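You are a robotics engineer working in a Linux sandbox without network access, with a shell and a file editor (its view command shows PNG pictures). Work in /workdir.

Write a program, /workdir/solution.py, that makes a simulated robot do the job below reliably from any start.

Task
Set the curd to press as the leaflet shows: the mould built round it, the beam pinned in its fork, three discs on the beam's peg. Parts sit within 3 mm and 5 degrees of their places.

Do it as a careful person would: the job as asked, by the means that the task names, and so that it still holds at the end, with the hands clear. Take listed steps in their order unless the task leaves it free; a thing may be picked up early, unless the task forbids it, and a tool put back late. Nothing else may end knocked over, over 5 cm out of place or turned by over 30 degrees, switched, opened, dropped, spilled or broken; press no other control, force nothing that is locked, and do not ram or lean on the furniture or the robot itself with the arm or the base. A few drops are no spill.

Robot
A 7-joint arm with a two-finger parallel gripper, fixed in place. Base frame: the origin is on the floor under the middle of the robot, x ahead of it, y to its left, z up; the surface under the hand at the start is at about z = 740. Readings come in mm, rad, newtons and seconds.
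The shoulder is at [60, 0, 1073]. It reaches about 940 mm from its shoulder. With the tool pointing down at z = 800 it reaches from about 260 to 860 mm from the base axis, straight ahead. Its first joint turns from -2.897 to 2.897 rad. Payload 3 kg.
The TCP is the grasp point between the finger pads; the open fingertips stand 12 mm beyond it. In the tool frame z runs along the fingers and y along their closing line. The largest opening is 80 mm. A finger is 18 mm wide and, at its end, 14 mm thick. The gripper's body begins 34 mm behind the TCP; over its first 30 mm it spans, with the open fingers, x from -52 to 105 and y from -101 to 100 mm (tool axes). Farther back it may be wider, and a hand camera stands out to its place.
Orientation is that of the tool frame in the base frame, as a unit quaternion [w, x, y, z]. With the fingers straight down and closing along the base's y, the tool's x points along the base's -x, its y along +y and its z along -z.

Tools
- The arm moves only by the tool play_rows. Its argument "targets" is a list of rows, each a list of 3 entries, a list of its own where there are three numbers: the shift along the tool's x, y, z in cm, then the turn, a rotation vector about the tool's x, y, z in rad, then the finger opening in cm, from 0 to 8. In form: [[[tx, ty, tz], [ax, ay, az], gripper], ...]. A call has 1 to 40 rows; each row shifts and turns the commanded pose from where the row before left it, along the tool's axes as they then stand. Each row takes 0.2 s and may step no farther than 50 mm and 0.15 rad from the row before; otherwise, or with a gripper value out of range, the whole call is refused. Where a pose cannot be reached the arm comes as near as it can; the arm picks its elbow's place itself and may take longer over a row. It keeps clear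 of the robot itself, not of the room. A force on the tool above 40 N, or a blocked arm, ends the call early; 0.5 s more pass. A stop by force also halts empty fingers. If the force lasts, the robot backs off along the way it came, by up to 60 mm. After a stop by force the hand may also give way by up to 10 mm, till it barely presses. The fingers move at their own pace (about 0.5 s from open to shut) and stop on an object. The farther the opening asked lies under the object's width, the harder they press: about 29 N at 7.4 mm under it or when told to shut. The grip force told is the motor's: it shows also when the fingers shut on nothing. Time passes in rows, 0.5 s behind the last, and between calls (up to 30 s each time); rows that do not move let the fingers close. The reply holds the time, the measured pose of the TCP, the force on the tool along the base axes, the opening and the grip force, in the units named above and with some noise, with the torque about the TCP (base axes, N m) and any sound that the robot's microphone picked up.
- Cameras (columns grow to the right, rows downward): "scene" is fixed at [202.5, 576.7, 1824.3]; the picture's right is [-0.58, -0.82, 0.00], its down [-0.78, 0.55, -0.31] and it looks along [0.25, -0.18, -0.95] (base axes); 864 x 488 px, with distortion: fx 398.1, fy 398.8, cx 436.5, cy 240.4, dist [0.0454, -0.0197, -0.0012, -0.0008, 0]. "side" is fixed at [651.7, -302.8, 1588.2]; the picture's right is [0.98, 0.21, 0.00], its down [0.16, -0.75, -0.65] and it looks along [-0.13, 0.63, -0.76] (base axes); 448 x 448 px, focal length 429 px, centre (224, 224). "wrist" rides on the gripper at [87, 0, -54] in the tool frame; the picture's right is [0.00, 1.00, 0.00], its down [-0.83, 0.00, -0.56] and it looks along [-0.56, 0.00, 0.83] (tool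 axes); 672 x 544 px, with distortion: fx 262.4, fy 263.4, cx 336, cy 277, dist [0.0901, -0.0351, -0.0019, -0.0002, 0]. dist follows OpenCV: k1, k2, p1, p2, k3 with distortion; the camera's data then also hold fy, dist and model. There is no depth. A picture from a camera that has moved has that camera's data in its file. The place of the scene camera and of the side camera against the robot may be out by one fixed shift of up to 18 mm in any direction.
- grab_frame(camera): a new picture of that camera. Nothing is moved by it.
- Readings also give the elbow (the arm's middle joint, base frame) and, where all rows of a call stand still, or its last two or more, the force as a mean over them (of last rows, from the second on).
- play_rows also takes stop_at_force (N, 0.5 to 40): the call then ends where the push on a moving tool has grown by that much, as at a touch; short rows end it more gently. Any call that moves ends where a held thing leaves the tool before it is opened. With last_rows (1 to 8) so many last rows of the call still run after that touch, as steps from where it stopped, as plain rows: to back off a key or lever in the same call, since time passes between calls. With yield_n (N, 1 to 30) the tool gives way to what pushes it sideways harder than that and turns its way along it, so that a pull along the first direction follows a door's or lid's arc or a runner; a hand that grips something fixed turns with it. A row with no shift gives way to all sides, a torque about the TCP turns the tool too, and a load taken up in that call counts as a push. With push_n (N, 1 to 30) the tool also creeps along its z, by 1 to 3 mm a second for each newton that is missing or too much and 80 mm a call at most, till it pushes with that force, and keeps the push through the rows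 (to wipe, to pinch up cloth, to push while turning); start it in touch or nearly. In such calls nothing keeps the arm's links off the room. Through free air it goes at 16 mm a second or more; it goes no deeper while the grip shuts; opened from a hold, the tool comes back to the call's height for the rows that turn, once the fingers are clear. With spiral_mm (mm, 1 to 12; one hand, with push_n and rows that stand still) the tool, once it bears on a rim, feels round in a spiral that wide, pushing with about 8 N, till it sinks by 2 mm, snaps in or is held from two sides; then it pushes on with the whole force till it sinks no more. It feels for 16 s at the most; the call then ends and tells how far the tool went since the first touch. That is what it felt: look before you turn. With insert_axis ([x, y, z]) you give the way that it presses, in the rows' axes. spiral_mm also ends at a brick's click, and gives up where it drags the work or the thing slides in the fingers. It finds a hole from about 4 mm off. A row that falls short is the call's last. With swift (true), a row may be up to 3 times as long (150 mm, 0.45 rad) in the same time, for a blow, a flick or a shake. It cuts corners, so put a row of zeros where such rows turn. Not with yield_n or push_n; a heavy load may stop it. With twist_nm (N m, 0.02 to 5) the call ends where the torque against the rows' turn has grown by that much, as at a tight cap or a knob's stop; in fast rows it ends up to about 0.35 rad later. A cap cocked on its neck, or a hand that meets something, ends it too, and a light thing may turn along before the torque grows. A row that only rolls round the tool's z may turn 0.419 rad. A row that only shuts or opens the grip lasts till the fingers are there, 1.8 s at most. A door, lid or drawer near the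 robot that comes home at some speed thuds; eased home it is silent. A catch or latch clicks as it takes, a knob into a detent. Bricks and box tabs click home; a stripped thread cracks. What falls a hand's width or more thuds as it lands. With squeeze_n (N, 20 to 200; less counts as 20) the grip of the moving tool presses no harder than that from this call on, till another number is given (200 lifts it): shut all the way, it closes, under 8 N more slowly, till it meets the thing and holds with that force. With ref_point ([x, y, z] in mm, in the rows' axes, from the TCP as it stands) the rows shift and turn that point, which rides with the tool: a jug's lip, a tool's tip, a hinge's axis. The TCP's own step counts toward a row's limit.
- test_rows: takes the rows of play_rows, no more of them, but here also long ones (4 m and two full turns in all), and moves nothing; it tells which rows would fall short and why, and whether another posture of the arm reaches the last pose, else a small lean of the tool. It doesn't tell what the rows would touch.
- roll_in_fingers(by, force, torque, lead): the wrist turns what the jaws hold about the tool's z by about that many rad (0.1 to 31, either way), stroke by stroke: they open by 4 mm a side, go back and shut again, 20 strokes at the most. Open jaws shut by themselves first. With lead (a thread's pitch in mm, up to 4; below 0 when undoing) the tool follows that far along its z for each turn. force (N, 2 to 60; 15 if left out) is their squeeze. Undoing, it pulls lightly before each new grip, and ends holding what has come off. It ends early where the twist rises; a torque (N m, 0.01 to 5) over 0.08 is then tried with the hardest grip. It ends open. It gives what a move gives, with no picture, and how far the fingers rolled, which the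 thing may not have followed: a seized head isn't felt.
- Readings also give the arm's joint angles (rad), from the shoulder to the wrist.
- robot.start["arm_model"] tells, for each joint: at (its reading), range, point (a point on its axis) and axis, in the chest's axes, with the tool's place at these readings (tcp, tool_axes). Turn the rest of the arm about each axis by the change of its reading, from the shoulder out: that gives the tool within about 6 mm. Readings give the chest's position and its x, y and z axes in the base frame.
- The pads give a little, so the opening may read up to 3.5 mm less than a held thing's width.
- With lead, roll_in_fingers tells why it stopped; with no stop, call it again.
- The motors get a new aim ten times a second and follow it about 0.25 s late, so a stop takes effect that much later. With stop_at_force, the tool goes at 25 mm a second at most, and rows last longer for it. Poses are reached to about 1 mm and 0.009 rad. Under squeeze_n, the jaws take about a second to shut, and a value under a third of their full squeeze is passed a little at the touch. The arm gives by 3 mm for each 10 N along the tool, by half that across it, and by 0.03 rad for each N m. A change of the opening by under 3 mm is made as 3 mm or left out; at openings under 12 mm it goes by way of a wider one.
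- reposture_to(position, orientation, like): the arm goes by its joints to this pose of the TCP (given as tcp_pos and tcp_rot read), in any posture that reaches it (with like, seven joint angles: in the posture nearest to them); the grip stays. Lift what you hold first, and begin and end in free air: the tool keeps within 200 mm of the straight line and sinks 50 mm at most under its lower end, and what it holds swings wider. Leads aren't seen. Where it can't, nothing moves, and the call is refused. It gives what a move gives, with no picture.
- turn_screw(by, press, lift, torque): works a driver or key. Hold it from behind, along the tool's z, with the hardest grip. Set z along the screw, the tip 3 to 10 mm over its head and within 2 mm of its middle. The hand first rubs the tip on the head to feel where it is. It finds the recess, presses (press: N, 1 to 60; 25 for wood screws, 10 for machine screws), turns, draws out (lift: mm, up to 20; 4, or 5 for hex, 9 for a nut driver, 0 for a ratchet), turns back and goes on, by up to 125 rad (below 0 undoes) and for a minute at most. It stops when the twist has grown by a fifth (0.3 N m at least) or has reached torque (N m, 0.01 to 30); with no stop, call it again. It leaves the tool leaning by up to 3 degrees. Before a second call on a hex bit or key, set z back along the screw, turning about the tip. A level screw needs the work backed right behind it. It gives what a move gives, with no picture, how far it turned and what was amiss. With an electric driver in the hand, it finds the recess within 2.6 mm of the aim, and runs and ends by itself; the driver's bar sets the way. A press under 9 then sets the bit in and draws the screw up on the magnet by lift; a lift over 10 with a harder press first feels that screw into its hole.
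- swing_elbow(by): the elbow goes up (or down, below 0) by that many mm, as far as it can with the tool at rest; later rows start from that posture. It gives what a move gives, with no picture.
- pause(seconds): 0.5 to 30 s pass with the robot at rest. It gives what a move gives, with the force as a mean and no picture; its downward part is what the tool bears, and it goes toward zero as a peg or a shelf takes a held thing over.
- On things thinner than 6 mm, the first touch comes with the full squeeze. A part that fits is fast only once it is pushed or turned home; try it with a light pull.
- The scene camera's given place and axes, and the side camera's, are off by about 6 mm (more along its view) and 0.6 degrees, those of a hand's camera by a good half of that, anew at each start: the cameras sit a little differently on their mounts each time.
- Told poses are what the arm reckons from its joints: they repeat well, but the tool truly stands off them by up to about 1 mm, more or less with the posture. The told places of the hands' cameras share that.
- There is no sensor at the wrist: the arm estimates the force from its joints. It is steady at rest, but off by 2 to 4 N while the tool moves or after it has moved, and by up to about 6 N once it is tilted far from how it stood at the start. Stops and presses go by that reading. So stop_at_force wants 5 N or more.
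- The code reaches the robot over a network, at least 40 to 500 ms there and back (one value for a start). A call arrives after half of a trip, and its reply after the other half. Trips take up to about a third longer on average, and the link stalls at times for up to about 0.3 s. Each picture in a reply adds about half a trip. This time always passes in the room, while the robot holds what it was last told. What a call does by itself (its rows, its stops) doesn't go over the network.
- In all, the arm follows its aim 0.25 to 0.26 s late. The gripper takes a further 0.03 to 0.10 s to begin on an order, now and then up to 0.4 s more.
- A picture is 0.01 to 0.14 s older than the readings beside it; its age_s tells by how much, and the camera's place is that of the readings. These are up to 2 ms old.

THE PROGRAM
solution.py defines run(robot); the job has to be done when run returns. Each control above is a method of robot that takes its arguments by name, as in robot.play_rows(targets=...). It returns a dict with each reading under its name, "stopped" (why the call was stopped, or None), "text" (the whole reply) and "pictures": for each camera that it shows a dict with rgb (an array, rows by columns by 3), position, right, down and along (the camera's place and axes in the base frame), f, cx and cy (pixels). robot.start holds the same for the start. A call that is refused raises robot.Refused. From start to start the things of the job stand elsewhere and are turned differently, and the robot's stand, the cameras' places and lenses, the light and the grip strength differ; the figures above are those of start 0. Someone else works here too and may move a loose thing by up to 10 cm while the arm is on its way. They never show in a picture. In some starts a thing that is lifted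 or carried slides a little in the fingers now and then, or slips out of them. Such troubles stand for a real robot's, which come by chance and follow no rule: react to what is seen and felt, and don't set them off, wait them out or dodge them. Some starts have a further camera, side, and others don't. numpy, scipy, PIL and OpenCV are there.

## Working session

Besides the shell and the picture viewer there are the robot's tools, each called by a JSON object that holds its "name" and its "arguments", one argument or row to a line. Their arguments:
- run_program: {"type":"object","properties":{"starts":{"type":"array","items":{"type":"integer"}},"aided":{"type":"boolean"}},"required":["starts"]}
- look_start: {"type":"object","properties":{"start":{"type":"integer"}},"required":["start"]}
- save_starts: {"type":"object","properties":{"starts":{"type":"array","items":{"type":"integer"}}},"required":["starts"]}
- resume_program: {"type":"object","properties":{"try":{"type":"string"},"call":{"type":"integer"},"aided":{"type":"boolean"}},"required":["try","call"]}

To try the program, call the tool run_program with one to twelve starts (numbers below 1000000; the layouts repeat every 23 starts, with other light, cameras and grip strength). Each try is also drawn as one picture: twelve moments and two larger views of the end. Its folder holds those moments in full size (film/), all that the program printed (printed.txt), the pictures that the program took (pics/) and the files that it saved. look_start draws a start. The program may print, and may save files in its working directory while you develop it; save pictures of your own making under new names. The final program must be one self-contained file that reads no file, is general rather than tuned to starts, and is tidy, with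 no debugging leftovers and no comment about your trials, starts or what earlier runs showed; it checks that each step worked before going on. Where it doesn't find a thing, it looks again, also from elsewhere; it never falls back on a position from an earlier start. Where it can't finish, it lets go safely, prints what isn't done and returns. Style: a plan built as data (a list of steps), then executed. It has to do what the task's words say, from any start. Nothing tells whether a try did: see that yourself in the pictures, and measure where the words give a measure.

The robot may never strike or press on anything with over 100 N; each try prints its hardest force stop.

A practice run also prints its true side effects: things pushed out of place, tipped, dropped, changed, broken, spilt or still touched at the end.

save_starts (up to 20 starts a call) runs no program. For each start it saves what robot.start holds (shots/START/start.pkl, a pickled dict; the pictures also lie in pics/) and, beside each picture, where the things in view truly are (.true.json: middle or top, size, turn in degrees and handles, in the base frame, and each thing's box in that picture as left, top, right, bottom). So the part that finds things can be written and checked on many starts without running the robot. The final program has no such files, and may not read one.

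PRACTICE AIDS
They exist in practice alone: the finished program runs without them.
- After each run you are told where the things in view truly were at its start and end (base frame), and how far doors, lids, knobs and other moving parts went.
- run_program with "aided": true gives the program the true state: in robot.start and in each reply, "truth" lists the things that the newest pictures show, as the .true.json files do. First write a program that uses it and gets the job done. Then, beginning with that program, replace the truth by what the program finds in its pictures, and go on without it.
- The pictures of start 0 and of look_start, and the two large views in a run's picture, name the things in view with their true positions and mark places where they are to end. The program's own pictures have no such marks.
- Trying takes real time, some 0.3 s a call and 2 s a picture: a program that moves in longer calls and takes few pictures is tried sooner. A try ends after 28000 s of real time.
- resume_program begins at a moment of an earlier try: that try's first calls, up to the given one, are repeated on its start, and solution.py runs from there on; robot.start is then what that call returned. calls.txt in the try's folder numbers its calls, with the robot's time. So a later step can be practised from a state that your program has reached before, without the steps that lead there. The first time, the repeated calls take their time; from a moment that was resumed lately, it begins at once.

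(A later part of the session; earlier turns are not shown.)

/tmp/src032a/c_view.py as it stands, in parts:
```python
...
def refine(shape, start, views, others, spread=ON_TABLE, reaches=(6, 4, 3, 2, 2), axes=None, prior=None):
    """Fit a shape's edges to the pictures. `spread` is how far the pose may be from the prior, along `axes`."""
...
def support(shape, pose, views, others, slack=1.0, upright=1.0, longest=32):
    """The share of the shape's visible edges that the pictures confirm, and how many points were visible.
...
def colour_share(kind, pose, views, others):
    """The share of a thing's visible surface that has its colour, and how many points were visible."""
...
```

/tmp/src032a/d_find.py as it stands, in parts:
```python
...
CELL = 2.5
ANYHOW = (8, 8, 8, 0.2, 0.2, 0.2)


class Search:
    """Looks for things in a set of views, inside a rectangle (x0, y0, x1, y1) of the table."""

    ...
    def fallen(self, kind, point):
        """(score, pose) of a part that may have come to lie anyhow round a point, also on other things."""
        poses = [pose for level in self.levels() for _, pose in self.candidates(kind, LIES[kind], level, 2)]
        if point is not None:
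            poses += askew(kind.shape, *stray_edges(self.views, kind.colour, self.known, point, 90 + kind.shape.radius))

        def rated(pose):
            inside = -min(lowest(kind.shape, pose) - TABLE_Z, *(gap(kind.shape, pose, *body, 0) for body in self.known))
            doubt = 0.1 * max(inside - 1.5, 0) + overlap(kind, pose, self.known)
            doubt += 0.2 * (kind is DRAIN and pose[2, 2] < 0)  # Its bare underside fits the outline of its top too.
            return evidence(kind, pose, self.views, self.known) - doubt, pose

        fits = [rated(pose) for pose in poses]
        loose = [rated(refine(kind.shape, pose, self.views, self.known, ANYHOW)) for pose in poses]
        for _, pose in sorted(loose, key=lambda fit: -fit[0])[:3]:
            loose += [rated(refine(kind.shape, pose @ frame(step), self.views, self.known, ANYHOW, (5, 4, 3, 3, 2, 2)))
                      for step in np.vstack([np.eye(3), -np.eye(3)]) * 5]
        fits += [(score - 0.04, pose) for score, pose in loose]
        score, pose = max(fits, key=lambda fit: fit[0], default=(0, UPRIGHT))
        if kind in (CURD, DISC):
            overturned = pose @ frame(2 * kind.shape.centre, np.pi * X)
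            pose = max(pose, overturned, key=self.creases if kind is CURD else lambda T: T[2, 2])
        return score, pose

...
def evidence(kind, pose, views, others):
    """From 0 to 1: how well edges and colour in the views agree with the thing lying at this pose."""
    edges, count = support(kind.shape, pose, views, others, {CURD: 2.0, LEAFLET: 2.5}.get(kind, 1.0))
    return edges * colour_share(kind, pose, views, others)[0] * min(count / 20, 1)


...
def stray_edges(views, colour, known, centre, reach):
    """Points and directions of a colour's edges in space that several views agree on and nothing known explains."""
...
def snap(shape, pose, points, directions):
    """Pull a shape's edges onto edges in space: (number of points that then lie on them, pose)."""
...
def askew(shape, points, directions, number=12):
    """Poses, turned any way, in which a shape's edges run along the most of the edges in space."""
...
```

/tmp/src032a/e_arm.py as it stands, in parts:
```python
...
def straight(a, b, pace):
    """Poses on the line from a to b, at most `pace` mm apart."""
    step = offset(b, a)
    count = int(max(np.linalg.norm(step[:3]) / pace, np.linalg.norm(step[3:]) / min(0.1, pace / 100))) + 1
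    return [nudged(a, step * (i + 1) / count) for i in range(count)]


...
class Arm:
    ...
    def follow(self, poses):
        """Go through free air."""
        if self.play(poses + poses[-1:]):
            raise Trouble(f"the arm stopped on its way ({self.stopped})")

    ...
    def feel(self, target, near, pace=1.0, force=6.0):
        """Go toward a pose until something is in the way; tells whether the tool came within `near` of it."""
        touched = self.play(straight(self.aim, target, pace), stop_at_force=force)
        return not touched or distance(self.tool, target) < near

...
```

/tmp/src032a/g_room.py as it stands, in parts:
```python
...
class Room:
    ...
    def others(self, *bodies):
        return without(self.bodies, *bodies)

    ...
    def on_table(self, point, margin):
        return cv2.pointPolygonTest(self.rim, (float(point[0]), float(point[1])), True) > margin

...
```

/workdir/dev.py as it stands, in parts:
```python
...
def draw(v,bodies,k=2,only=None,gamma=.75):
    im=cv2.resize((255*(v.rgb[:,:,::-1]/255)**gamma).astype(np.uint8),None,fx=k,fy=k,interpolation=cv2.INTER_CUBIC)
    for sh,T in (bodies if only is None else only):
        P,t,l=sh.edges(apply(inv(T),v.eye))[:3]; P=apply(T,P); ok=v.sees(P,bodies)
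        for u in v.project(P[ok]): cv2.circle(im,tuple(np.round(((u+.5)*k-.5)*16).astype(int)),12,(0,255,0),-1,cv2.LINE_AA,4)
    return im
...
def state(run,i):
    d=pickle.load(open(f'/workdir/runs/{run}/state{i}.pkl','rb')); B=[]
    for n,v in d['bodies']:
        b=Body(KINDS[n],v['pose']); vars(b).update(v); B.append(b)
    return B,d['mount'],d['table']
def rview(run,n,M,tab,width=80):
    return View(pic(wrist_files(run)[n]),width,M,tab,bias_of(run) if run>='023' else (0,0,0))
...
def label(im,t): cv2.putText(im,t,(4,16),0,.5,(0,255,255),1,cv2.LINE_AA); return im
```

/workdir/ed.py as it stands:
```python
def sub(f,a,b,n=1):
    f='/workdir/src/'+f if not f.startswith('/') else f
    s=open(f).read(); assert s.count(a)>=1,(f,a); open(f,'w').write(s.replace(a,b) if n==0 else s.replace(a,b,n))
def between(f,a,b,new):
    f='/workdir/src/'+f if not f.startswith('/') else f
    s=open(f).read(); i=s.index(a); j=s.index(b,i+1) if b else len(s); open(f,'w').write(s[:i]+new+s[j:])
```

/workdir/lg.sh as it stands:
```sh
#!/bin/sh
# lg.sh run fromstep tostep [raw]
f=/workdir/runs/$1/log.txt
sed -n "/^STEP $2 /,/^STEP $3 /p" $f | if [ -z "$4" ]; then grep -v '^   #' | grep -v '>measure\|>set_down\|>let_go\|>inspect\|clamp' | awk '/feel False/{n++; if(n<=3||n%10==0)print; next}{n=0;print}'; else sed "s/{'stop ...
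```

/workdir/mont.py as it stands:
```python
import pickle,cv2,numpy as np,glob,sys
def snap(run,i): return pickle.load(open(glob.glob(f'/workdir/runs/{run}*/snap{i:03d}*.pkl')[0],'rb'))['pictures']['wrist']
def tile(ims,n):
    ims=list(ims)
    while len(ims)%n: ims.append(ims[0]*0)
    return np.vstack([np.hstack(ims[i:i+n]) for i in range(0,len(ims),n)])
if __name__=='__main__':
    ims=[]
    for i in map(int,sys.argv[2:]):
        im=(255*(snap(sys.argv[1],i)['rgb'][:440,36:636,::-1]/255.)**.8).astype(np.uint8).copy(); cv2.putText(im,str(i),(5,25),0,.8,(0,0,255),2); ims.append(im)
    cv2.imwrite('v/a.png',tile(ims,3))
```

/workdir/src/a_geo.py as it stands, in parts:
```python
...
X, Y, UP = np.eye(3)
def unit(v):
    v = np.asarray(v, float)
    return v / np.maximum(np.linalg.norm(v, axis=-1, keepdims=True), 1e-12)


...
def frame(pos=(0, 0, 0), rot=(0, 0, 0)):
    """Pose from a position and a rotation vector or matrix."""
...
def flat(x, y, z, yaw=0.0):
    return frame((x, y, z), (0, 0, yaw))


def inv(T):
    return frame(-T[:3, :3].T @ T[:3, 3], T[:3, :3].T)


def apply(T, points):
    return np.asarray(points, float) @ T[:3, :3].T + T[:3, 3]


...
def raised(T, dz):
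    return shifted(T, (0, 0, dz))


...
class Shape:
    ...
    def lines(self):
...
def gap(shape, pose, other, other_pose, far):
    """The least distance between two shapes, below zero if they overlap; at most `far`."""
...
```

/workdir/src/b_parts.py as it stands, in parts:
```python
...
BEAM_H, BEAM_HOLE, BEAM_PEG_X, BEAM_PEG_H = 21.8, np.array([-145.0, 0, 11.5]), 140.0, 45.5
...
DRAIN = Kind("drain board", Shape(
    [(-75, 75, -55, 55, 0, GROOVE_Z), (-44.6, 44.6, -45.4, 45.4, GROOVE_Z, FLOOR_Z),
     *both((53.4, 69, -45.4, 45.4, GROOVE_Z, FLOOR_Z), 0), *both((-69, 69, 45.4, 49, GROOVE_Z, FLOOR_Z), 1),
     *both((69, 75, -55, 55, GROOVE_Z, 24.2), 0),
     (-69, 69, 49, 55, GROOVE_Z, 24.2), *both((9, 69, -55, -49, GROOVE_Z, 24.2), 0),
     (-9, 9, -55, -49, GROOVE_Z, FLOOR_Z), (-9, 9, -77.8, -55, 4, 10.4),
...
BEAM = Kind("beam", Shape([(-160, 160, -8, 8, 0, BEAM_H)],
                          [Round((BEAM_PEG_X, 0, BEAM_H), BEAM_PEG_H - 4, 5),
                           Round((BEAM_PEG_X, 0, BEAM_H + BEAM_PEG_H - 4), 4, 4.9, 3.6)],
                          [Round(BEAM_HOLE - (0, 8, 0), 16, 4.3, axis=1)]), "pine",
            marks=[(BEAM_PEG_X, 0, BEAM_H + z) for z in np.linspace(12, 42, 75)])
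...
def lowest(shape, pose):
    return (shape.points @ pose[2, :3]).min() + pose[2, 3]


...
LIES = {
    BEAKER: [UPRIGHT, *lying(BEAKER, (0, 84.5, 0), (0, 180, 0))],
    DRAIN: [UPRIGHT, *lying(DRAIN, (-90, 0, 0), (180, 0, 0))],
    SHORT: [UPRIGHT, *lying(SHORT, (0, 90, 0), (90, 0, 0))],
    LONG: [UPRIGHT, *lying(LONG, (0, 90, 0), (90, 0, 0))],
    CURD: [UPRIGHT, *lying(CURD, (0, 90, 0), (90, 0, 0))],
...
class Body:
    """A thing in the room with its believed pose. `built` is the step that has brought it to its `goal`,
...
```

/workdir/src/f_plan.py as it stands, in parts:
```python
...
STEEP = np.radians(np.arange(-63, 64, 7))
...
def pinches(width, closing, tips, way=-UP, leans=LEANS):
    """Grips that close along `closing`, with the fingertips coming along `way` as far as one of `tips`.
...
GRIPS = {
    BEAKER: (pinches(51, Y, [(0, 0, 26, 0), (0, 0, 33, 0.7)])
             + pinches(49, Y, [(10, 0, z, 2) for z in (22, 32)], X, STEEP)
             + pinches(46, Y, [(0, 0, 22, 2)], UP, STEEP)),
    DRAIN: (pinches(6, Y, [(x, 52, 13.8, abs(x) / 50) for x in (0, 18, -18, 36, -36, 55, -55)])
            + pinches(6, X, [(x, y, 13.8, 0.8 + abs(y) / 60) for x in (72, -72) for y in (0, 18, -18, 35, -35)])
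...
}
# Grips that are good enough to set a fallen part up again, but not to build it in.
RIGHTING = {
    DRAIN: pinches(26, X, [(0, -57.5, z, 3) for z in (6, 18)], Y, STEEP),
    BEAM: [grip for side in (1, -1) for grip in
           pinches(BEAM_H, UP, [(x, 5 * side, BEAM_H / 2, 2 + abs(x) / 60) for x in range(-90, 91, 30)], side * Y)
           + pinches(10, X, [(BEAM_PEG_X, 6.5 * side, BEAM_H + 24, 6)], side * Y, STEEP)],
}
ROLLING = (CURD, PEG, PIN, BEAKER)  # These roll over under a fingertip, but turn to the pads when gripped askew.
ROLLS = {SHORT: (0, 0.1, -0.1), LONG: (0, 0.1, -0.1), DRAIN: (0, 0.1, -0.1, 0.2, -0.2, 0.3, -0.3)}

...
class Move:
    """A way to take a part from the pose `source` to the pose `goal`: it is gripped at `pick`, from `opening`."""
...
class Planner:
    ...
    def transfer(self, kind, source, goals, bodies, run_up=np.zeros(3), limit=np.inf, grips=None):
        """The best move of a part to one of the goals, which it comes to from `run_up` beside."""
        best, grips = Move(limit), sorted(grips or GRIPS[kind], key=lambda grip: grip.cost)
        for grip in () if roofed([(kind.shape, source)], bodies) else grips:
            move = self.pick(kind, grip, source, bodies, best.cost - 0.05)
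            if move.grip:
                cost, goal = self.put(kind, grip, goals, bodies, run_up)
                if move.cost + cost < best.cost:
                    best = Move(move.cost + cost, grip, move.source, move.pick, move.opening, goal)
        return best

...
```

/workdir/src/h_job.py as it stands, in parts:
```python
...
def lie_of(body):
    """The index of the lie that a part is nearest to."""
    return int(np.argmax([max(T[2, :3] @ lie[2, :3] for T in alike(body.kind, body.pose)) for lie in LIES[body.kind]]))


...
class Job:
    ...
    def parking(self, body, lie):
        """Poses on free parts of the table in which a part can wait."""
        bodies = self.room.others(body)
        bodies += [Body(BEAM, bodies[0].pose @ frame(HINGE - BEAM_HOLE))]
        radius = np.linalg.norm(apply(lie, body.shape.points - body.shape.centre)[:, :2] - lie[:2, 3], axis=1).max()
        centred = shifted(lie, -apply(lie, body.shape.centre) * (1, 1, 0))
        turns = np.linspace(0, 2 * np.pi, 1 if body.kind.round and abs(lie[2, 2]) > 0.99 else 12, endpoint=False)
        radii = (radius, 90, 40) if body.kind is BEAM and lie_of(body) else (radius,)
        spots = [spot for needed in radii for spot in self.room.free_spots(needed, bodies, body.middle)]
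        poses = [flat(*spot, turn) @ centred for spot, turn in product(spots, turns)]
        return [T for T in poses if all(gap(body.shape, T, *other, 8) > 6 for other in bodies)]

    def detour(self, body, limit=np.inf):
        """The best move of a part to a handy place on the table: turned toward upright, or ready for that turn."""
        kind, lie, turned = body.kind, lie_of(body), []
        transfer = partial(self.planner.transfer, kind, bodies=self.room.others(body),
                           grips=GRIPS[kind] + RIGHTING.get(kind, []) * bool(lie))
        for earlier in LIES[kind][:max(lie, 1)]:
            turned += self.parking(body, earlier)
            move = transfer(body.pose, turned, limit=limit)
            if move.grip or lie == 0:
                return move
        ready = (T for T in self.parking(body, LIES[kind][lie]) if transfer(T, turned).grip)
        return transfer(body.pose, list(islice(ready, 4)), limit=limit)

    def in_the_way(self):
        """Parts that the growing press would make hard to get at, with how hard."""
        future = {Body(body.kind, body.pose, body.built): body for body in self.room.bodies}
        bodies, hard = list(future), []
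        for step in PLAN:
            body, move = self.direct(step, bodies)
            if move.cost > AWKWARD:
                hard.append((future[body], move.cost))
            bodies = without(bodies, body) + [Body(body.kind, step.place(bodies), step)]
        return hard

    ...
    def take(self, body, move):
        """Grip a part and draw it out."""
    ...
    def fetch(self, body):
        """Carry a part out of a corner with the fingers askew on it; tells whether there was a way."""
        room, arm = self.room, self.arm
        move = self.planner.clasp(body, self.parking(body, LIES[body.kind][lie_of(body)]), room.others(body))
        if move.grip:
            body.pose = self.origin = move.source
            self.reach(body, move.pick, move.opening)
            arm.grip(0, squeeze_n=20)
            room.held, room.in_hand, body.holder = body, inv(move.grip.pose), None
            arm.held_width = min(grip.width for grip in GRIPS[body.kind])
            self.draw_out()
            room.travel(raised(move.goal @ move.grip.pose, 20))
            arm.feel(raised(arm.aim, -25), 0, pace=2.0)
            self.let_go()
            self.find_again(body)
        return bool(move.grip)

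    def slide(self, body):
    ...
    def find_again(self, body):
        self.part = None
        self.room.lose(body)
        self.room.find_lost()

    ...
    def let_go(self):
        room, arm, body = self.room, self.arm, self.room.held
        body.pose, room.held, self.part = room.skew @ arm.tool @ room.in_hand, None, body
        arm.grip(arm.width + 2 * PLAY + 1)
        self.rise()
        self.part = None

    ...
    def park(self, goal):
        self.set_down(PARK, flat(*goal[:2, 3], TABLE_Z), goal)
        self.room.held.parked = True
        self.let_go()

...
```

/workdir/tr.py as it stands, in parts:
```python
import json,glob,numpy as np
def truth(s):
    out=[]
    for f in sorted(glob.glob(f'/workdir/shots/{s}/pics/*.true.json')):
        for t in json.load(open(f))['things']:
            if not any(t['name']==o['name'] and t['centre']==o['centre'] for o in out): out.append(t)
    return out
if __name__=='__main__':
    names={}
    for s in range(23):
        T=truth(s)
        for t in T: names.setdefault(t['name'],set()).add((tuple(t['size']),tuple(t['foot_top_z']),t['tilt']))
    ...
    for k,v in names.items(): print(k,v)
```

```bash
cd /workdir; cat > /tmp/b1.py <<'E'
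import sys; sys.path.insert(0,'/workdir')
from dev import *
ims=[]
for run,ns in (('033_start243',(148,151,153)),('033_start246',(193,195,226))):
    B,M,tab=state(run,9)
    for n in ns:
        v=rview(run,n,M,tab); ims.append(label(draw(v,[],k=1),'%s %d'%(run[-3:],n)))
cv2.imwrite('v/a.png',np.vstack([np.hstack(ims[:3]),np.hstack(ims[3:])]))
E
rm -f v/a.png; ./py /tmp/b1.py;  ./lg.sh 033_start243 9 10 raw | sed -n '/cost 7.5/,/not where/p' | cut -c1-140
```

```text
 <detour beam cost 7.5 grip [140.     8.11  45.8 ] lean -21 open 20.0 [523.3 80.0 740.0 yaw -120.0 tilt 0.0]
 >take beam 
   #479 t1174 play 19  -> [332.1 704.5 840.2] F[ 0.3 -0.1 -0.4] w80.0 g0 
   # Q [ 1.87  1.13 -0.86  1.35  0.54  0.86  1.06] planned [ 1.26  0.89  0.    1.36 -0.47  0.84  1.56]
   #480 t1176 swin 0 {'by': 200} -> [332.3 704.3 839.9] F[ 1.3  1.1 -0.1] w80.0 g0 {'out of reach, approached as far as the arm can': 'row 1
   # Q [ 1.5   0.91 -0.32  1.38 -0.14  0.79  1.4 ] planned [ 1.26  0.89  0.    1.36 -0.47  0.84  1.56]
   #481 t1178 play 3  -> [331.9 704.4 839.8] F[1.4 1.3 0. ] w19.8 g0 
   # Q [ 1.5   0.91 -0.32  1.38 -0.14  0.79  1.4 ] planned [ 1.26  0.89  0.    1.36 -0.47  0.84  1.56]
   #482 t1179 play 2  -> [331.7 705.8 840.3] F[0.6 0.3 0.5] w19.8 g0 
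   # Q [ 1.5   0.91 -0.32  1.38 -0.14  0.78  1.4 ] planned [ 1.26  0.89  0.    1.36 -0.47  0.83  1.56]
   #483 picture 144
    TRUTH press beam [342.0, 845.0, 748.0] -90.0 90
 >measure beam 
 <measure [376.9 844.5 748.1 yaw -89.9 tilt 89.9] ev 0.84
   #484 t1181 play 5  -> [331.1 705.  780.3] F[0.8 0.7 0.1] w19.8 g0 
   # Q [ 1.49  1.02 -0.31  1.34 -0.14  0.71  1.43] planned [ 1.26  1.    0.    1.32 -0.51  0.77  1.61]
   #485 picture 145
 >measure beam 
 <measure [376.8 844.4 747.9 yaw -90.0 tilt 89.9] ev 0.70
   #486 t1183 play 2  -> [331.1 704.7 773.5] F[0.5 0.4 0.5] w19.8 g0 
   # Q [ 1.49  1.04 -0.31  1.33 -0.14  0.7   1.43] planned [ 1.25  1.01  0.    1.31 -0.51  0.76  1.61]
   #487 t1185 play 6 S7 -> [330.7 704.  756.5] F[ 0.9  0.6 -0.2] w19.8 g0 
   # Q [ 1.48  1.07 -0.31  1.32 -0.13  0.68  1.45] planned [ 1.25  1.04  0.    1.3  -0.52  0.74  1.64]
   #488 t1186 play 3 {'squeeze_n': 200} -> [330.7 704.3 756.9] F[1.1 0.4 1.5] w8.8 g35 
   # Q [ 1.49  1.07 -0.31  1.32 -0.13  0.68  1.45] planned [ 1.25  1.04  0.    1.3  -0.53  0.74  1.64]
   #489 t1188 play 6  -> [330.9 704.1 775.7] F[ 0.6 -0.5 -0.6] w8.8 g35 
   # Q [ 1.49  1.03 -0.31  1.34 -0.14  0.7   1.44] planned [ 1.25  1.    0.    1.33 -0.51  0.76  1.63]
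 >set_down   
   #490 t1191 play 9  -> [331.7 704.7 851. ] F[ 0.1 -0.2  0.9] w8.7 g35 
   # Q [ 1.5   0.89 -0.32  1.39 -0.15  0.79  1.41] planned [ 1.26  0.86  0.    1.38 -0.47  0.84  1.57]
   #491 t1192 swin 0 {'by': 200} -> [331.7 704.7 851.1] F[ 0.2 -0.1  0.7] w8.7 g35 {'out of reach, approached as far as the arm can': 'row 1
   # Q [ 1.5   0.89 -0.32  1.39 -0.15  0.79  1.41] planned [ 1.26  0.86  0.    1.38 -0.47  0.84  1.57]
   #492 picture 146
    TRUTH press beam [343.0, 838.0, 797.0] -90.0 89
 check_hand False 0.41 still 0.41 change (1.0 -0.1 2.2 | -0.0 -0.0 -0.0) skew@tool (0.0 0.0 0.0 | 0.0 0.0 0.0)
   #493 t1194 play 3  -> [331.4 704.4 871.1] F[-0.6  1.3  0.5] w8.6 g35 
   # Q [ 1.5   0.85 -0.32  1.4  -0.15  0.81  1.4 ] planned [ 1.26  0.83  0.    1.39 -0.46  0.86  1.56]
   #494 picture 147
    TRUTH press beam [343.0, 834.0, 807.0] -90.0 90
 check_hand True 0.42 still 0.42 change (0.1 0.0 0.3 | -0.0 0.0 0.0) skew@tool (0.0 0.0 0.0 | 0.0 0.0 0.0)
   #495 t1206 play 40  -> [ 462.8  -47.1 1064.6] F[1.7 1.  1. ] w8.9 g35 
   # Q [ 0.28  0.4  -0.62  1.77  0.36  2.26  0.1 ] planned [-0.27  0.33  0.    1.78  0.29  2.2   0.27]
   #496 t1209 play 10  -> [463.3 -47.  881.5] F[0.8 1.4 1. ] w8.9 g36 
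   # Q [ 0.24  0.7  -0.55  1.83  0.45  1.95 -0.05] planned [-0.26  0.61  0.    1.86  0.26  1.85  0.17]
   #497 t1210 swin 0 {'by': 200} -> [463.4 -47.2 881.9] F[1.1 1.8 0.8] w8.9 g35 {'out of reach, approached as far as the arm can': 'row 1'}
   # Q [-0.12  0.62 -0.16  1.85  0.31  1.88  0.11] planned [-0.26  0.61  0.    1.86  0.26  1.85  0.17]
   #498 picture 148
    TRUTH press beam [437.0, 98.0, 872.0] -83.0 3
 check_hand True 0.28 still 0.35 change (0.1 -0.0 0.1 | -0.0 0.0 -0.0) skew@tool (0.0 0.0 0.0 | 0.0 0.0 0.0)
   #499 t1216 play 9  -> [463.4 -46.6 801.8] F[1.1 1.6 0.9] w8.9 g35 
   #500 picture 149
    TRUTH press beam [436.0, 98.0, 793.0] -83.0 4
 check_hand True 0.36 still 0.33 change (-0.0 0.0 -0.0 | 0.0 0.0 -0.0) skew@tool (0.0 0.0 0.0 | 0.0 0.0 0.0)
   #501 t1220 play 2  -> [463.5 -46.9 795.6] F[ 1.4  1.6 -0.5] w8.9 g35 
   #502 t1224 play 14 S6 -> [462.7 -47.2 783.2] F[-0.2  0.9  1.2] w8.9 g35 
  feel True part [237.4 -154.5 -3.0 yaw -74.9 tilt 0.3]
   #503 t1225 play 1 S6 -> [462.8 -47.2 783.3] F[-0.2  1.2  1.1] w8.9 g35 
  feel True part [237.4 -154.5 -2.9 yaw -74.9 tilt 0.3]
 >let_go
   #504 t1226 play 3  -> [462.9 -47.2 782.8] F[0.2 1.4 1.2] w19.9 g0 
   #505 t1230 play 12  -> [463.1 -47.1 857.8] F[1.1 1.6 1.2] w19.9 g0 
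   #506 t1231 play 3  -> [463.2 -47.1 857.8] F[1.  1.8 1.2] w80.0 g0 
 direct cost 0.7 grip [-85.   0.  22.] lean 0 open 26.0
 >take beam 
   #507 t1238 play 29  -> [565.2 153.9 843.2] F[0.2 0.9 0.8] w80.0 g0 
   #508 t1240 play 3  -> [565.1 154.  843. ] F[-0.3  1.2 -0.3] w25.7 g0 
   #509 t1241 play 2  -> [565.  153.9 843. ] F[-0.9  1.3 -0.1] w25.7 g0 
   #510 picture 150
    TRUTH press beam [428.0, 97.0, 777.0] -83.0 8
 >measure beam 
 TROUBLE the beam is not where it was
```

View /workdir/v/a.png

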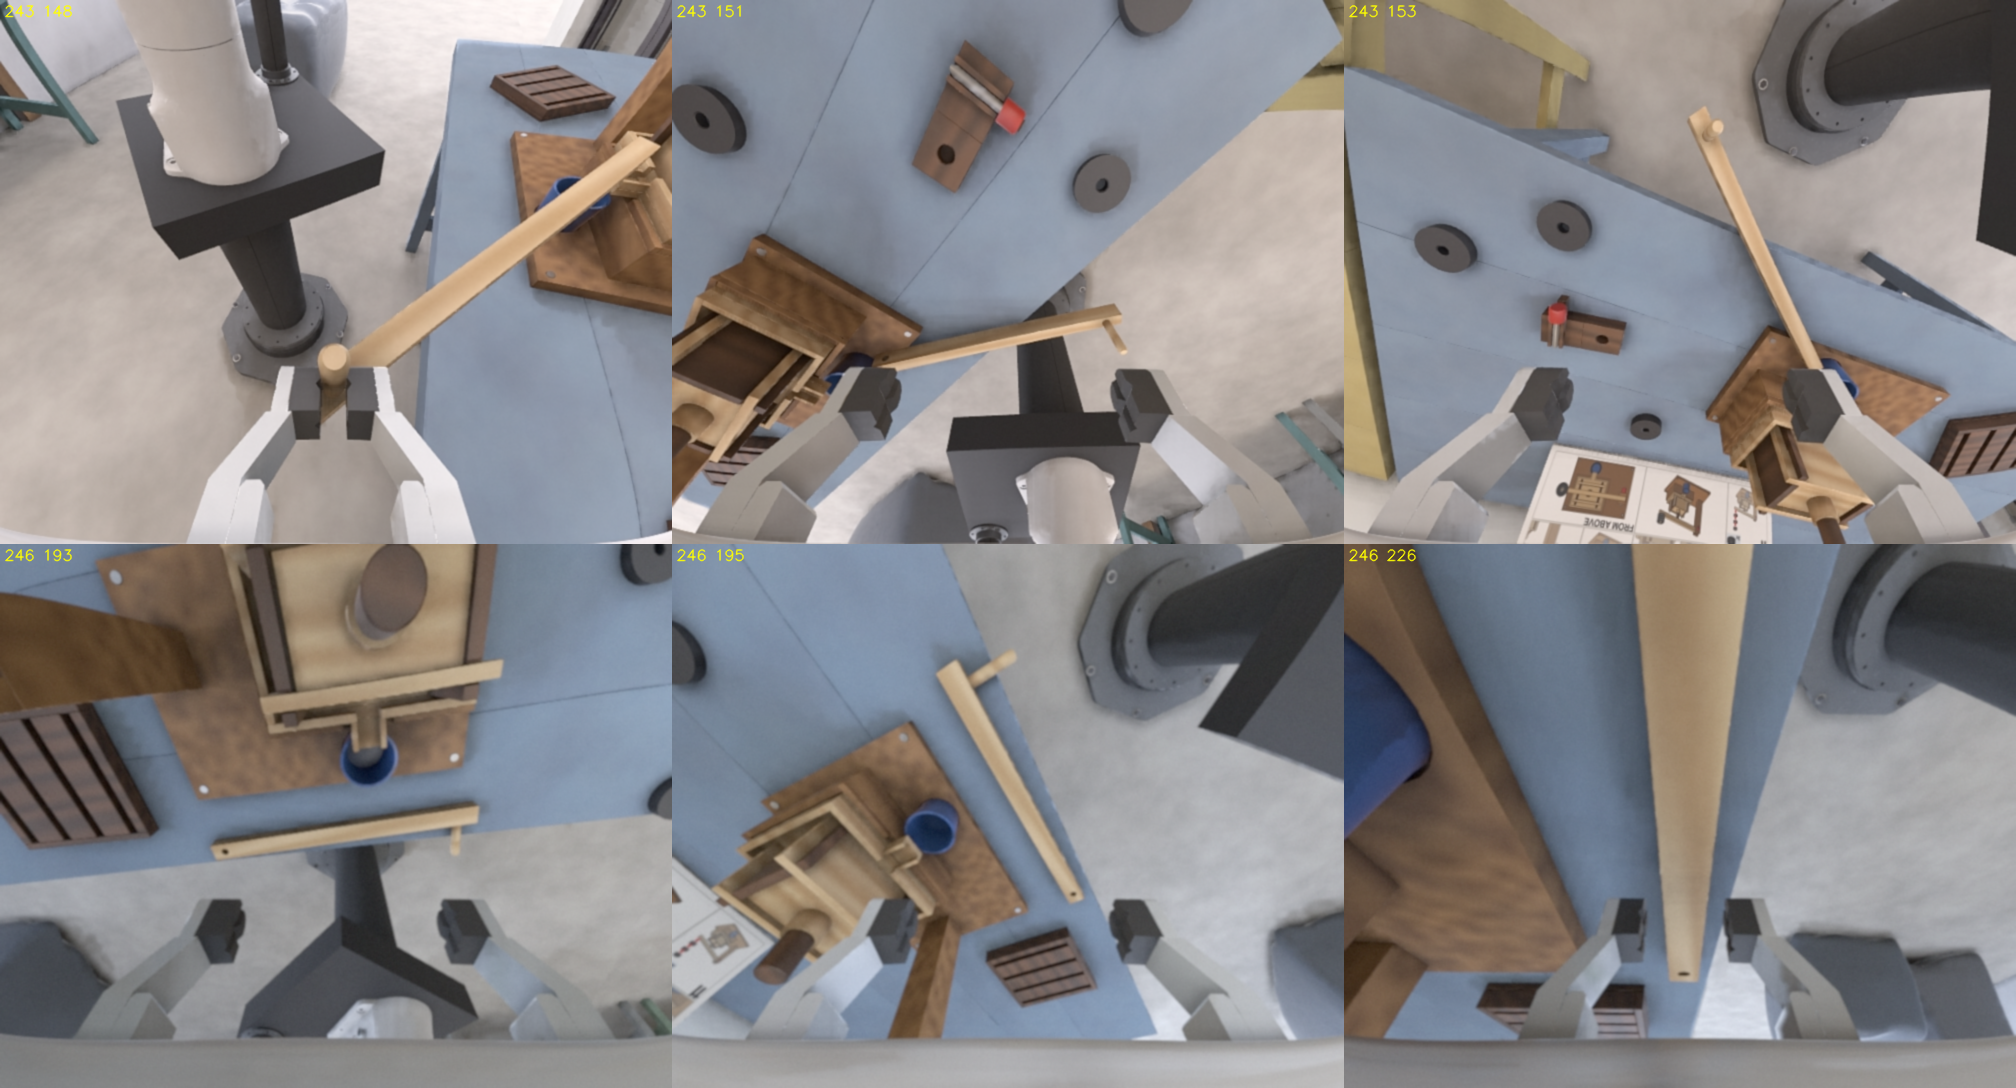

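```bash
cd /workdir; ./lg.sh 033_start246 9 10 raw | grep "picture\|<fallen\|TRUTH press beam\|<detour\|TROUBLE" | sed 's/ *#[0-9]* picture /p/' | tr '\n' ' ' | sed 's/<fallen/\n<fallen/g; s/  */ /g' | tail -3 | cut -c300-900;  ./lg.sh 033_start246 9 10 raw | grep -B8 -m2 "TROUBLE it sl" | tail -9 | cut -c1-150
cat > /tmp/b2.py <<'E'
import sys; sys.path.insert(0,'/workdir')
from dev import *
CASES=[('033_start243',151,156,(523,80)),('033_start243',174,179,(523,80)),('033_start246',193,198,(352,371)),('033_start246',227,232,(345,364)),('033_start243',129,134,(292,278)),('033_start246',363,368,(545,197))]
for i in map(int,sys.argv[1:]):
    run,a,b,c=CASES[i]
    B,M,tab=state(run,9); known=[x for x in B if x.kind is not BEAM]
    V=[rview(run,n,M,tab) for n in range(a,b+1)]; c=np.r_[c,770.]; r=150+BEAM.shape.radius
    S=Search(V,(*(c[:2]-r),*(c[:2]+r)),known); t=time.time()
    s,p=S.fallen(BEAM,c); print(i,run,'%.2f'%s,p[:3,3].round(1),'x',p[:3,0].round(2),'z',p[:3,2].round(2),'%.0fs'%(time.time()-t),flush=True)
    cv2.imwrite('v/b%d.png'%i,np.hstack([draw(v,known+[Body(BEAM,p)],k=1,only=[(BEAM.shape,p)]) for v in V[:3]]))
E
```

```text
ress beam [49.0, 768.0, 765.0] -120.0 90 <detour beam cost 10.7 grip [140. 8.54 45.8 ] lean 49 open 20.0 [544.8 197.5 740.0 yaw -120.0 tilt 0.0] p356 TRUTH press beam [49.0, 769.0, 748.0] -120.0 90 p357 p358 TRUTH press beam [49.0, 769.0, 842.0] -120.0 90 p359 TRUTH press beam [508.0, 214.0, 885.0] -106.0 27 p360 TRUTH press beam [508.0, 214.0, 904.0] -106.0 27 p361 TRUTH press beam [512.0, 211.0, 792.0] -106.0 10 
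   #663 t1817 play 2  -> [315.3 376.5 774.2] F[-0.5 -0.5  1.2] w31.9 g0 
   # Q [ 0.69  0.4   0.25  2.53  0.18  0.2  -1.64] planned [ 1.01  0.39  0.    2.5   0.56  0.25 -1.92]
   #664 t1820 play 6 S7 -> [315.3 376.5 756.4] F[-0.1  0.8  0.6] w31.9 g0 
   # Q [ 0.7   0.46  0.24  2.51  0.17  0.16 -1.64] planned [ 1.03  0.45  0.    2.48  0.63  0.22 -1.99]
   #665 t1821 play 3 {'squeeze_n': 200} -> [315.2 376.5 756.4] F[0.  0.5 0.7] w21.4 g42 
   # Q [ 0.7   0.46  0.24  2.51  0.17  0.16 -1.64] planned [ 1.03  0.45  0.    2.48  0.63  0.22 -1.99]
   #666 t1823 play 6  -> [315.5 375.9 776.4] F[-0.7  0.2  0.5] w0.0 g32 stop 6: the held thing left the tool; cp is now the measured one
   # Q [ 0.69  0.39  0.26  2.53  0.17  0.21 -1.64] planned [ 1.01  0.38  0.    2.51  0.54  0.25 -1.91]
 TROUBLE it slipped out of the fingers
```

```bash
cd /workdir; cat > /tmp/b3.py <<'E'
import sys; sys.path.insert(0,'/workdir')
from dev import *
CASES=[('033_start243',151,156,(523,80)),('033_start246',193,198,(352,371))]
for run,a,b,c in CASES:
    B,M,tab=state(run,9); known=[x for x in B if x.kind is not BEAM]
    V=[rview(run,n,M,tab) for n in range(a,b+1)]; c=np.r_[c,770.]
    P,D=stray_edges(V,'pine',known,c,90+BEAM.shape.radius); print(len(P))
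    for p in askew(BEAM.shape,P,D):
        q=refine(BEAM.shape,p,V,known,ANYHOW)
        print(snap(BEAM.shape,p,P,D)[0],'%.2f %.2f'%(evidence(BEAM,p,V,known),evidence(BEAM,q,V,known)),apply(p,(0,0,11)).round(1),'x',p[:3,0].round(2),'z',p[:3,2].round(2))
E
./py /tmp/b3.py
```

```text
2808
167 0.21 0.20 [442.3   9.  744.6] x [ 0.13 -0.99 -0.09] z [-0.12 -0.1   0.99]
173 0.27 0.26 [442.3   9.  744.4] x [ 0.13 -0.99 -0.09] z [ 0.12  0.1  -0.99]
158 0.20 0.19 [443.5  -0.6 743.7] x [ 0.12 -0.99 -0.09] z [-0.11 -0.1   0.99]
161 0.24 0.23 [443.7  -1.6 743.4] x [ 0.13 -0.99 -0.09] z [ 0.12  0.1  -0.99]
159 0.34 0.33 [443.2   1.6 743.7] x [-0.13  0.99  0.09] z [ 0.12  0.1  -0.99]
154 0.32 0.32 [443.9  -3.8 743.2] x [-0.13  0.99  0.09] z [ 0.12  0.1  -0.99]
152 0.23 0.22 [444.4  -7.2 742.9] x [ 0.13 -0.99 -0.09] z [ 0.12  0.1  -0.99]
138 0.10 0.10 [440.5   3.2 765.9] x [-0.13  0.99  0.09] z [-0.1  -0.1   0.99]
171 0.09 0.15 [437.5   7.7 744.2] x [ 0.09 -0.99 -0.09] z [-0.14 -0.1   0.98]
164 0.12 0.19 [436.6  11.4 744.4] x [-0.08  0.99  0.1 ] z [-0.11 -0.1   0.99]
167 0.10 0.16 [437.7   1.9 743.4] x [ 0.08 -0.99 -0.09] z [ 0.14  0.1  -0.98]
160 0.09 0.15 [438.   -2.2 742.9] x [ 0.08 -0.99 -0.09] z [ 0.14  0.1  -0.98]
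4450
234 0.35 0.36 [337.8 355.  748. ] x [-0.73  0.68  0.  ] z [-0.68 -0.73  0.02]
185 0.21 0.25 [328.2 366.1 752.2] x [ 0.73 -0.68 -0.  ] z [0.64 0.69 0.33]
174 0.18 0.23 [319.6 374.  752.2] x [-0.73  0.68  0.  ] z [0.64 0.69 0.33]
178 0.22 0.22 [292.5 397.1 748.1] x [ 0.73 -0.68 -0.  ] z [ 0.68  0.73 -0.03]
166 0.15 0.21 [376.2 321.2 751.8] x [ 0.73 -0.68  0.  ] z [-0.64 -0.69 -0.33]
181 0.19 0.21 [352.  344.1 752.7] x [ 0.73 -0.68 -0.  ] z [0.63 0.68 0.38]
136 0.19 0.19 [309.6 383.3 752.1] x [-0.73  0.68  0.01] z [ 0.4   0.44 -0.8 ]
133 0.18 0.21 [337.8 355.8 755. ] x [-0.73  0.68 -0.06] z [ 0.68  0.73 -0.03]
131 0.20 0.21 [337.7 355.6 756.1] x [-0.73  0.68 -0.06] z [0.68 0.73 0.03]
129 0.33 0.39 [337.4 355.5 755.5] x [ 0.73 -0.68  0.06] z [-0.68 -0.73  0.07]
131 0.17 0.22 [342.8 350.4 750. ] x [ 0.74 -0.67 -0.05] z [-0.51 -0.61  0.61]
128 0.18 0.21 [337.6 355.3 756. ] x [-0.73  0.68 -0.06] z [-0.68 -0.73  0.06]
```

```bash
cd /workdir; cat > /tmp/e.py <<'E'
from ed import *
sub('d_find.py','''            loose += [rated(refine(kind.shape, pose @ frame(step), self.views, self.known, ANYHOW, (5, 4, 3, 3, 2, 2)))
                      for step in np.vstack([np.eye(3), -np.eye(3)]) * 5]
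''','''            starts = [pose @ frame(step) for step in np.vstack([np.eye(3), -np.eye(3)]) * 5]
            starts += sorted((pose @ T for T in LENGTHWISE * (kind is BEAM)), key=lambda T: -rated(T)[0])[:5]
            loose += [rated(refine(kind.shape, T, self.views, self.known, ANYHOW, (5, 4, 3, 3, 2, 2))) for T in starts]
''')
sub('d_find.py','''ANYHOW = (8, 8, 8, 0.2, 0.2, 0.2)
''','''ANYHOW = (8, 8, 8, 0.2, 0.2, 0.2)
# The shifts and half turns of the beam that keep its long edges on the same lines.
LENGTHWISE = [frame((x, 0, BEAM_H / 2), np.pi * axis) @ flat(0, 0, -BEAM_H / 2)
              for x in range(-120, 121, 10) for axis in (0 * X, X, Y, UP)]
''')
E
PYTHONPATH=. python3 /tmp/e.py; rm -f v/b?.png; (./py /tmp/b2.py 0 2 4 & ./py /tmp/b2.py 1 3 5; wait); python3 -c "
import cv2,numpy as np
cv2.imwrite('v/a.png',cv2.resize(np.vstack([cv2.imread('v/b%d.png'%i) for i in (0,2,5)]),None,fx=.8,fy=.8,interpolation=cv2.INTER_AREA))"
```

```text
0 033_start243 0.30 [431.4 100.2 753.8] x [-0.14  0.99 -0.  ] z [0. 0. 1.] 61s
1 033_start243 0.38 [431.6 100.3 747. ] x [ 0.13 -0.99 -0.04] z [-0.07 -0.05  1.  ] 61s
2 033_start246 0.84 [345.2 363.4 748.1] x [ 0.73 -0.68  0.  ] z [-0.68 -0.73 -0.  ] 75s
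3 033_start246 0.84 [344.5 364.  748.1] x [ 0.73 -0.68  0.  ] z [-0.68 -0.73 -0.  ] 75s
4 033_start243 0.89 [292.2 276.4 747.9] x [ 0.69 -0.72  0.  ] z [-0.72 -0.69 -0.  ] 71sTraceback (most recent call last):
  File "/tmp/b2.py", line 7, in <module>
    V=[rview(run,n,M,tab) for n in range(a,b+1)]; c=np.r_[c,770.]; r=150+BEAM.shape.radius
       ~~~~~^^^^^^^^^^^^^
  File "/workdir/dev.py", line 41, in rview
    return View(pic(wrist_files(run)[n]),width,M,tab,bias_of(run) if run>='023' else (0,0,0))
                    ~~~~~~~~~~~~~~~~^^^
IndexError: list index out of range
[ WARN:0@0.046] global loadsave.cpp:275 findDecoder imread_('v/b5.png'): can't open/read file: check file path/integrity
Traceback (most recent call last):
  File "<string>", line 3, in <module>
    cv2.imwrite('v/a.png',cv2.resize(np.vstack([cv2.imread('v/b%d.png'%i) for i in (0,2,5)]),None,fx=.8,fy=.8,interpolation=cv2.INTER_AREA))
                                     ~~~~~~~~~^^^^^^^^^^^^^^^^^^^^^^^^^^^^^^^^^^^^^^^^^^^^^^
ValueError: all the input arrays must have same number of dimensions, but the array at index 0 has 3 dimension(s) and the array at index 2 has 2 dimension(s)
```

```bash
cd /workdir; cat > /tmp/b3.py <<'E'
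import sys; sys.path.insert(0,'/workdir')
from dev import *
run,a,b='033_start243',151,156
B,M,tab=state(run,9); known=[x for x in B if x.kind is not BEAM]
V=[rview(run,n,M,tab) for n in range(a,b+1)]
x=unit([.13,-.99,-.09]); z=unit([-.12,-.1,.99]); z=unit(z-x*(x@z)); R=np.array([x,np.cross(z,x),z]).T
p=frame((442.3,9,744.6),R)@flat(0,0,-11); best=(0,)
for s in range(-120,-60,5):
    q=refine(BEAM.shape,p@flat(s,0,0),V,known,ANYHOW); e=evidence(BEAM,q,V,known)
    print(s,'%.2f %.2f'%(evidence(BEAM,p@flat(s,0,0),V,known),e),np.round(support(BEAM.shape,q,V,known),2),np.round(colour_share(BEAM,q,V,known),2),q[:3,3].round(1),q[:3,0].round(2),q[:3,2].round(2),'inside %.1f'%(lowest(BEAM.shape,q)-740))
    if e>best[0]: best=(e,q)
cv2.imwrite('v/a.png',np.hstack([draw(v,known+[Body(BEAM,best[1])],k=1,only=[(BEAM.shape,best[1])]) for v in V[:3]]))
E
rm -f v/a.png; ./py /tmp/b3.py
```

```text
-120 0.44 0.50 [   0.64 2126.12] [   0.79 1294.  ] [428.4 128.9 744.7] [ 0.13 -0.99 -0.09] [-0.11 -0.1   0.99] inside -10.4
-115 0.45 0.51 [   0.65 2164.15] [   0.79 1300.  ] [428.9 125.2 744.3] [ 0.12 -0.99 -0.09] [-0.11 -0.1   0.99] inside -10.8
-110 0.42 0.51 [   0.63 2211.07] [   0.81 1314.  ] [429.8 118.  743.7] [ 0.13 -0.99 -0.09] [-0.11 -0.1   0.99] inside -11.3
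-105 0.46 0.57 [   0.67 2256.58] [   0.85 1324.  ] [430.6 111.9 743.2] [ 0.13 -0.99 -0.09] [-0.11 -0.1   0.99] inside -12.0
-100 0.49 0.56 [   0.64 2264.35] [   0.87 1328.  ] [430.9 109.4 742.9] [ 0.13 -0.99 -0.09] [-0.11 -0.1   0.99] inside -12.2
-95 0.58 0.91 [   0.91 2300.63] [   1. 1335.] [432.  100.9 742.3] [ 0.13 -0.99 -0.09] [-0.11 -0.1   0.99] inside -12.6
-90 0.68 0.92 [   0.92 2300.64] [   1. 1335.] [432.  100.8 742.3] [ 0.13 -0.99 -0.09] [-0.11 -0.1   0.99] inside -12.5
-85 0.50 0.54 [   0.63 2320.71] [   0.86 1344.  ] [432.8  93.9 741.5] [ 0.13 -0.99 -0.09] [-0.11 -0.1   0.99] inside -13.5
-80 0.45 0.53 [   0.64 2221.37] [   0.84 1345.  ] [433.2  90.8 741.2] [ 0.13 -0.99 -0.09] [-0.11 -0.1   0.99] inside -13.9
-75 0.39 0.40 [   0.57 2243.62] [   0.71 1346.  ] [434.2  83.3 740.6] [ 0.13 -0.99 -0.09] [-0.11 -0.1   0.99] inside -14.5
-70 0.34 0.36 [   0.56 2253.66] [   0.65 1349.  ] [434.8  78.5 740.2] [ 0.13 -0.99 -0.09] [-0.11 -0.1   0.99] inside -14.9
-65 0.33 0.35 [   0.56 2262.48] [   0.63 1350.  ] [435.5  72.8 739.7] [ 0.13 -0.99 -0.09] [-0.11 -0.1   0.99] inside -15.4
```

```bash
cd /workdir; cat > /tmp/e.py <<'E'
from ed import *
between('f_plan.py','# Grips that are good enough','ROLLING = (','''# Grips that are good enough to set a fallen part up again, but not to build it in.
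RIGHTING = {
    DRAIN: pinches(26, X, [(0, -57.5, z, 3) for z in (6, 18)], Y, STEEP),
    BEAM: [grip for side in (1, -1) for x in range(-90, 91, 30)
           for grip in pinches(BEAM_H, UP, [(x, 5 * side, BEAM_H / 2, 2 + abs(x) / 60)], side * Y)],
}
BY_THE_PEG = [grip for side in (1, -1)
              for grip in pinches(10, X, [(BEAM_PEG_X, 6.5 * side, BEAM_H + 24, 2)], side * Y, STEEP)]
''')
between('h_job.py','''        kind, lie, turned = body.kind, lie_of(body), []''','''    def in_the_way''','''        kind, lie = body.kind, lie_of(body)
        transfer = partial(self.planner.transfer, kind, bodies=self.room.others(body), limit=limit,
                           grips=GRIPS[kind] + RIGHTING.get(kind, []) * bool(lie))
        places = [self.parking(body, earlier) for earlier in LIES[kind][:max(lie, 1)]]

        def turn(source):
            if kind is BEAM and lie:
                return transfer(source, [source @ inv(LIES[BEAM][lie])], grips=BY_THE_PEG)
            return next((move for move in map(partial(transfer, source), places) if move.grip), Move())

        move = turn(body.pose)
        if move.grip or lie == 0:
            return move
        ready = (T for T in self.parking(body, LIES[kind][lie]) if turn(T).grip)
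        return transfer(body.pose, list(islice(ready, 4)))

''')
sub('h_job.py','''            arm.feel(raised(arm.aim, -25), 0, pace=2.0)
            self.let_go()
            self.find_again(body)
        return bool(move.grip)
''','''            self.leave(body)
        return bool(move.grip)

    def leave(self, body):
        """Lower a loosely held part onto the table, and see how it has come to lie."""
        self.arm.feel(raised(self.arm.aim, -25), 0, pace=2.0)
        self.let_go()
        self.find_again(body)
''')
sub('h_job.py','''        if move.grip:
            self.take(body, move)
            self.park(move.goal)
        elif''','''        if move.grip in BY_THE_PEG:  # Lifted by its peg, the beam would swing round, so it is rolled where it lies.
            self.take(body, move)
            self.arm.follow(straight(self.arm.aim, raised(move.goal @ move.grip.pose, 20), 10))
            self.leave(body)
        elif move.grip:
            self.take(body, move)
            self.park(move.goal)
        elif''')
sub('h_job.py','''        radii = (radius, 90, 40) if body.kind is BEAM and lie_of(body) else (radius,)
''','''        radii = (radius, 90, 50) if body.kind is BEAM and lie_of(body) else (radius,)
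''')
sub('h_job.py','''        return [T for T in poses if all(gap(body.shape, T, *other, 8) > 6 for other in bodies)]
''','''        return [T for T in poses if all(gap(body.shape, T, *other, 8) > 6 for other in bodies)
                and all(self.room.on_table(corner, -30) for corner in apply(T, body.shape.bounds))]
''')
E
PYTHONPATH=. python3 /tmp/e.py; (timeout 560 ./py /tmp/q.py 030_start92 030_start95 030_start102 030_start99 > /tmp/q1.txt 2>&1 & timeout 560 ./py /tmp/q.py 030_start97 030_start108 030_start112 030_start93 > /tmp/q2.txt 2>&1; wait); cat /tmp/q1.txt /tmp/q2.txt | cut -c1-200
```

```text
030_start92 1 ['detour 4.0(l-16 r0 [90  9 11])', 'lie 1 at [207. 822.]', 'detour 7.5(l49 r0 [140   9  46])', 'lie 0 at [207. 822.]', 'direct 2.1(l0 r0 [95  0 16])'] 4s
030_start92 2 ['detour inf'] 2s
030_start95 1 ['detour 2.1(l8 r0 [ 0  8 11])', 'lie 1 at [ 688. -314.]', 'detour 5.7(l49 r0 [140   9  46])', 'lie 0 at [ 688. -314.]', 'direct 0.3(l-16 r0 [-85   0  18])'] 5s
030_start95 2 ['detour 2.1(l0 r0 [ 0 -7 11])', 'lie 2 at [ 722. -256.]', 'detour 4.4(l-21 r0 [140  -8  46])', 'lie 0 at [ 722. -256.]', 'direct 0.3(l-16 r0 [-85   0  18])'] 7s
030_start102 1 ['detour inf'] 3s
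030_start102 2 ['detour inf'] 2s
030_start99 1 ['detour 3.3(l-8 r0 [60  8 11])', 'lie 1 at [782. 385.]', 'detour 6.7(l-21 r0 [140   8  46])', 'lie 0 at [782. 385.]', 'direct 1.9(l16 r0 [20  0 18])'] 3s
030_start99 2 ['detour inf'] 2s
030_start97 1 ['detour 6.1(l25 r0 [30 10 11])', 'lie 1 at [179. 865.]', 'detour 6.3(l49 r0 [140   9  46])', 'lie 0 at [179. 865.]', 'direct 2.6(l-8 r0 [95  0 17])'] 4s
030_start97 2 ['detour inf'] 3s
030_start108 1 ['detour 2.6(l0 r0 [-30   7  11])', 'lie 1 at [543. 167.]', 'detour 6.1(l49 r0 [140   9  46])', 'lie 0 at [543. 167.]', 'direct 0.1(l0 r0 [-85   0  16])'] 3s
030_start108 2 ['detour inf'] 3s
030_start112 1 ['detour inf'] 4s
030_start112 2 ['detour inf'] 4s
030_start93 1 ['detour 3.5(l25 r0 [-30  10  11])', 'lie 1 at [310. 505.]', 'detour 6.7(l-28 r0 [140   9  46])', 'lie 0 at [310. 505.]', 'direct 0.4(l8 r0 [-70   0  17])'] 6s
030_start93 2 ['detour 3.5(l0 r0 [ 0 -7 11])', 'lie 2 at [355. 583.]', 'detour 6.1(l-21 r0 [140  -8  46])', 'lie 0 at [355. 583.]', 'direct 0.1(l0 r0 [-85   0  16])'] 4s
```

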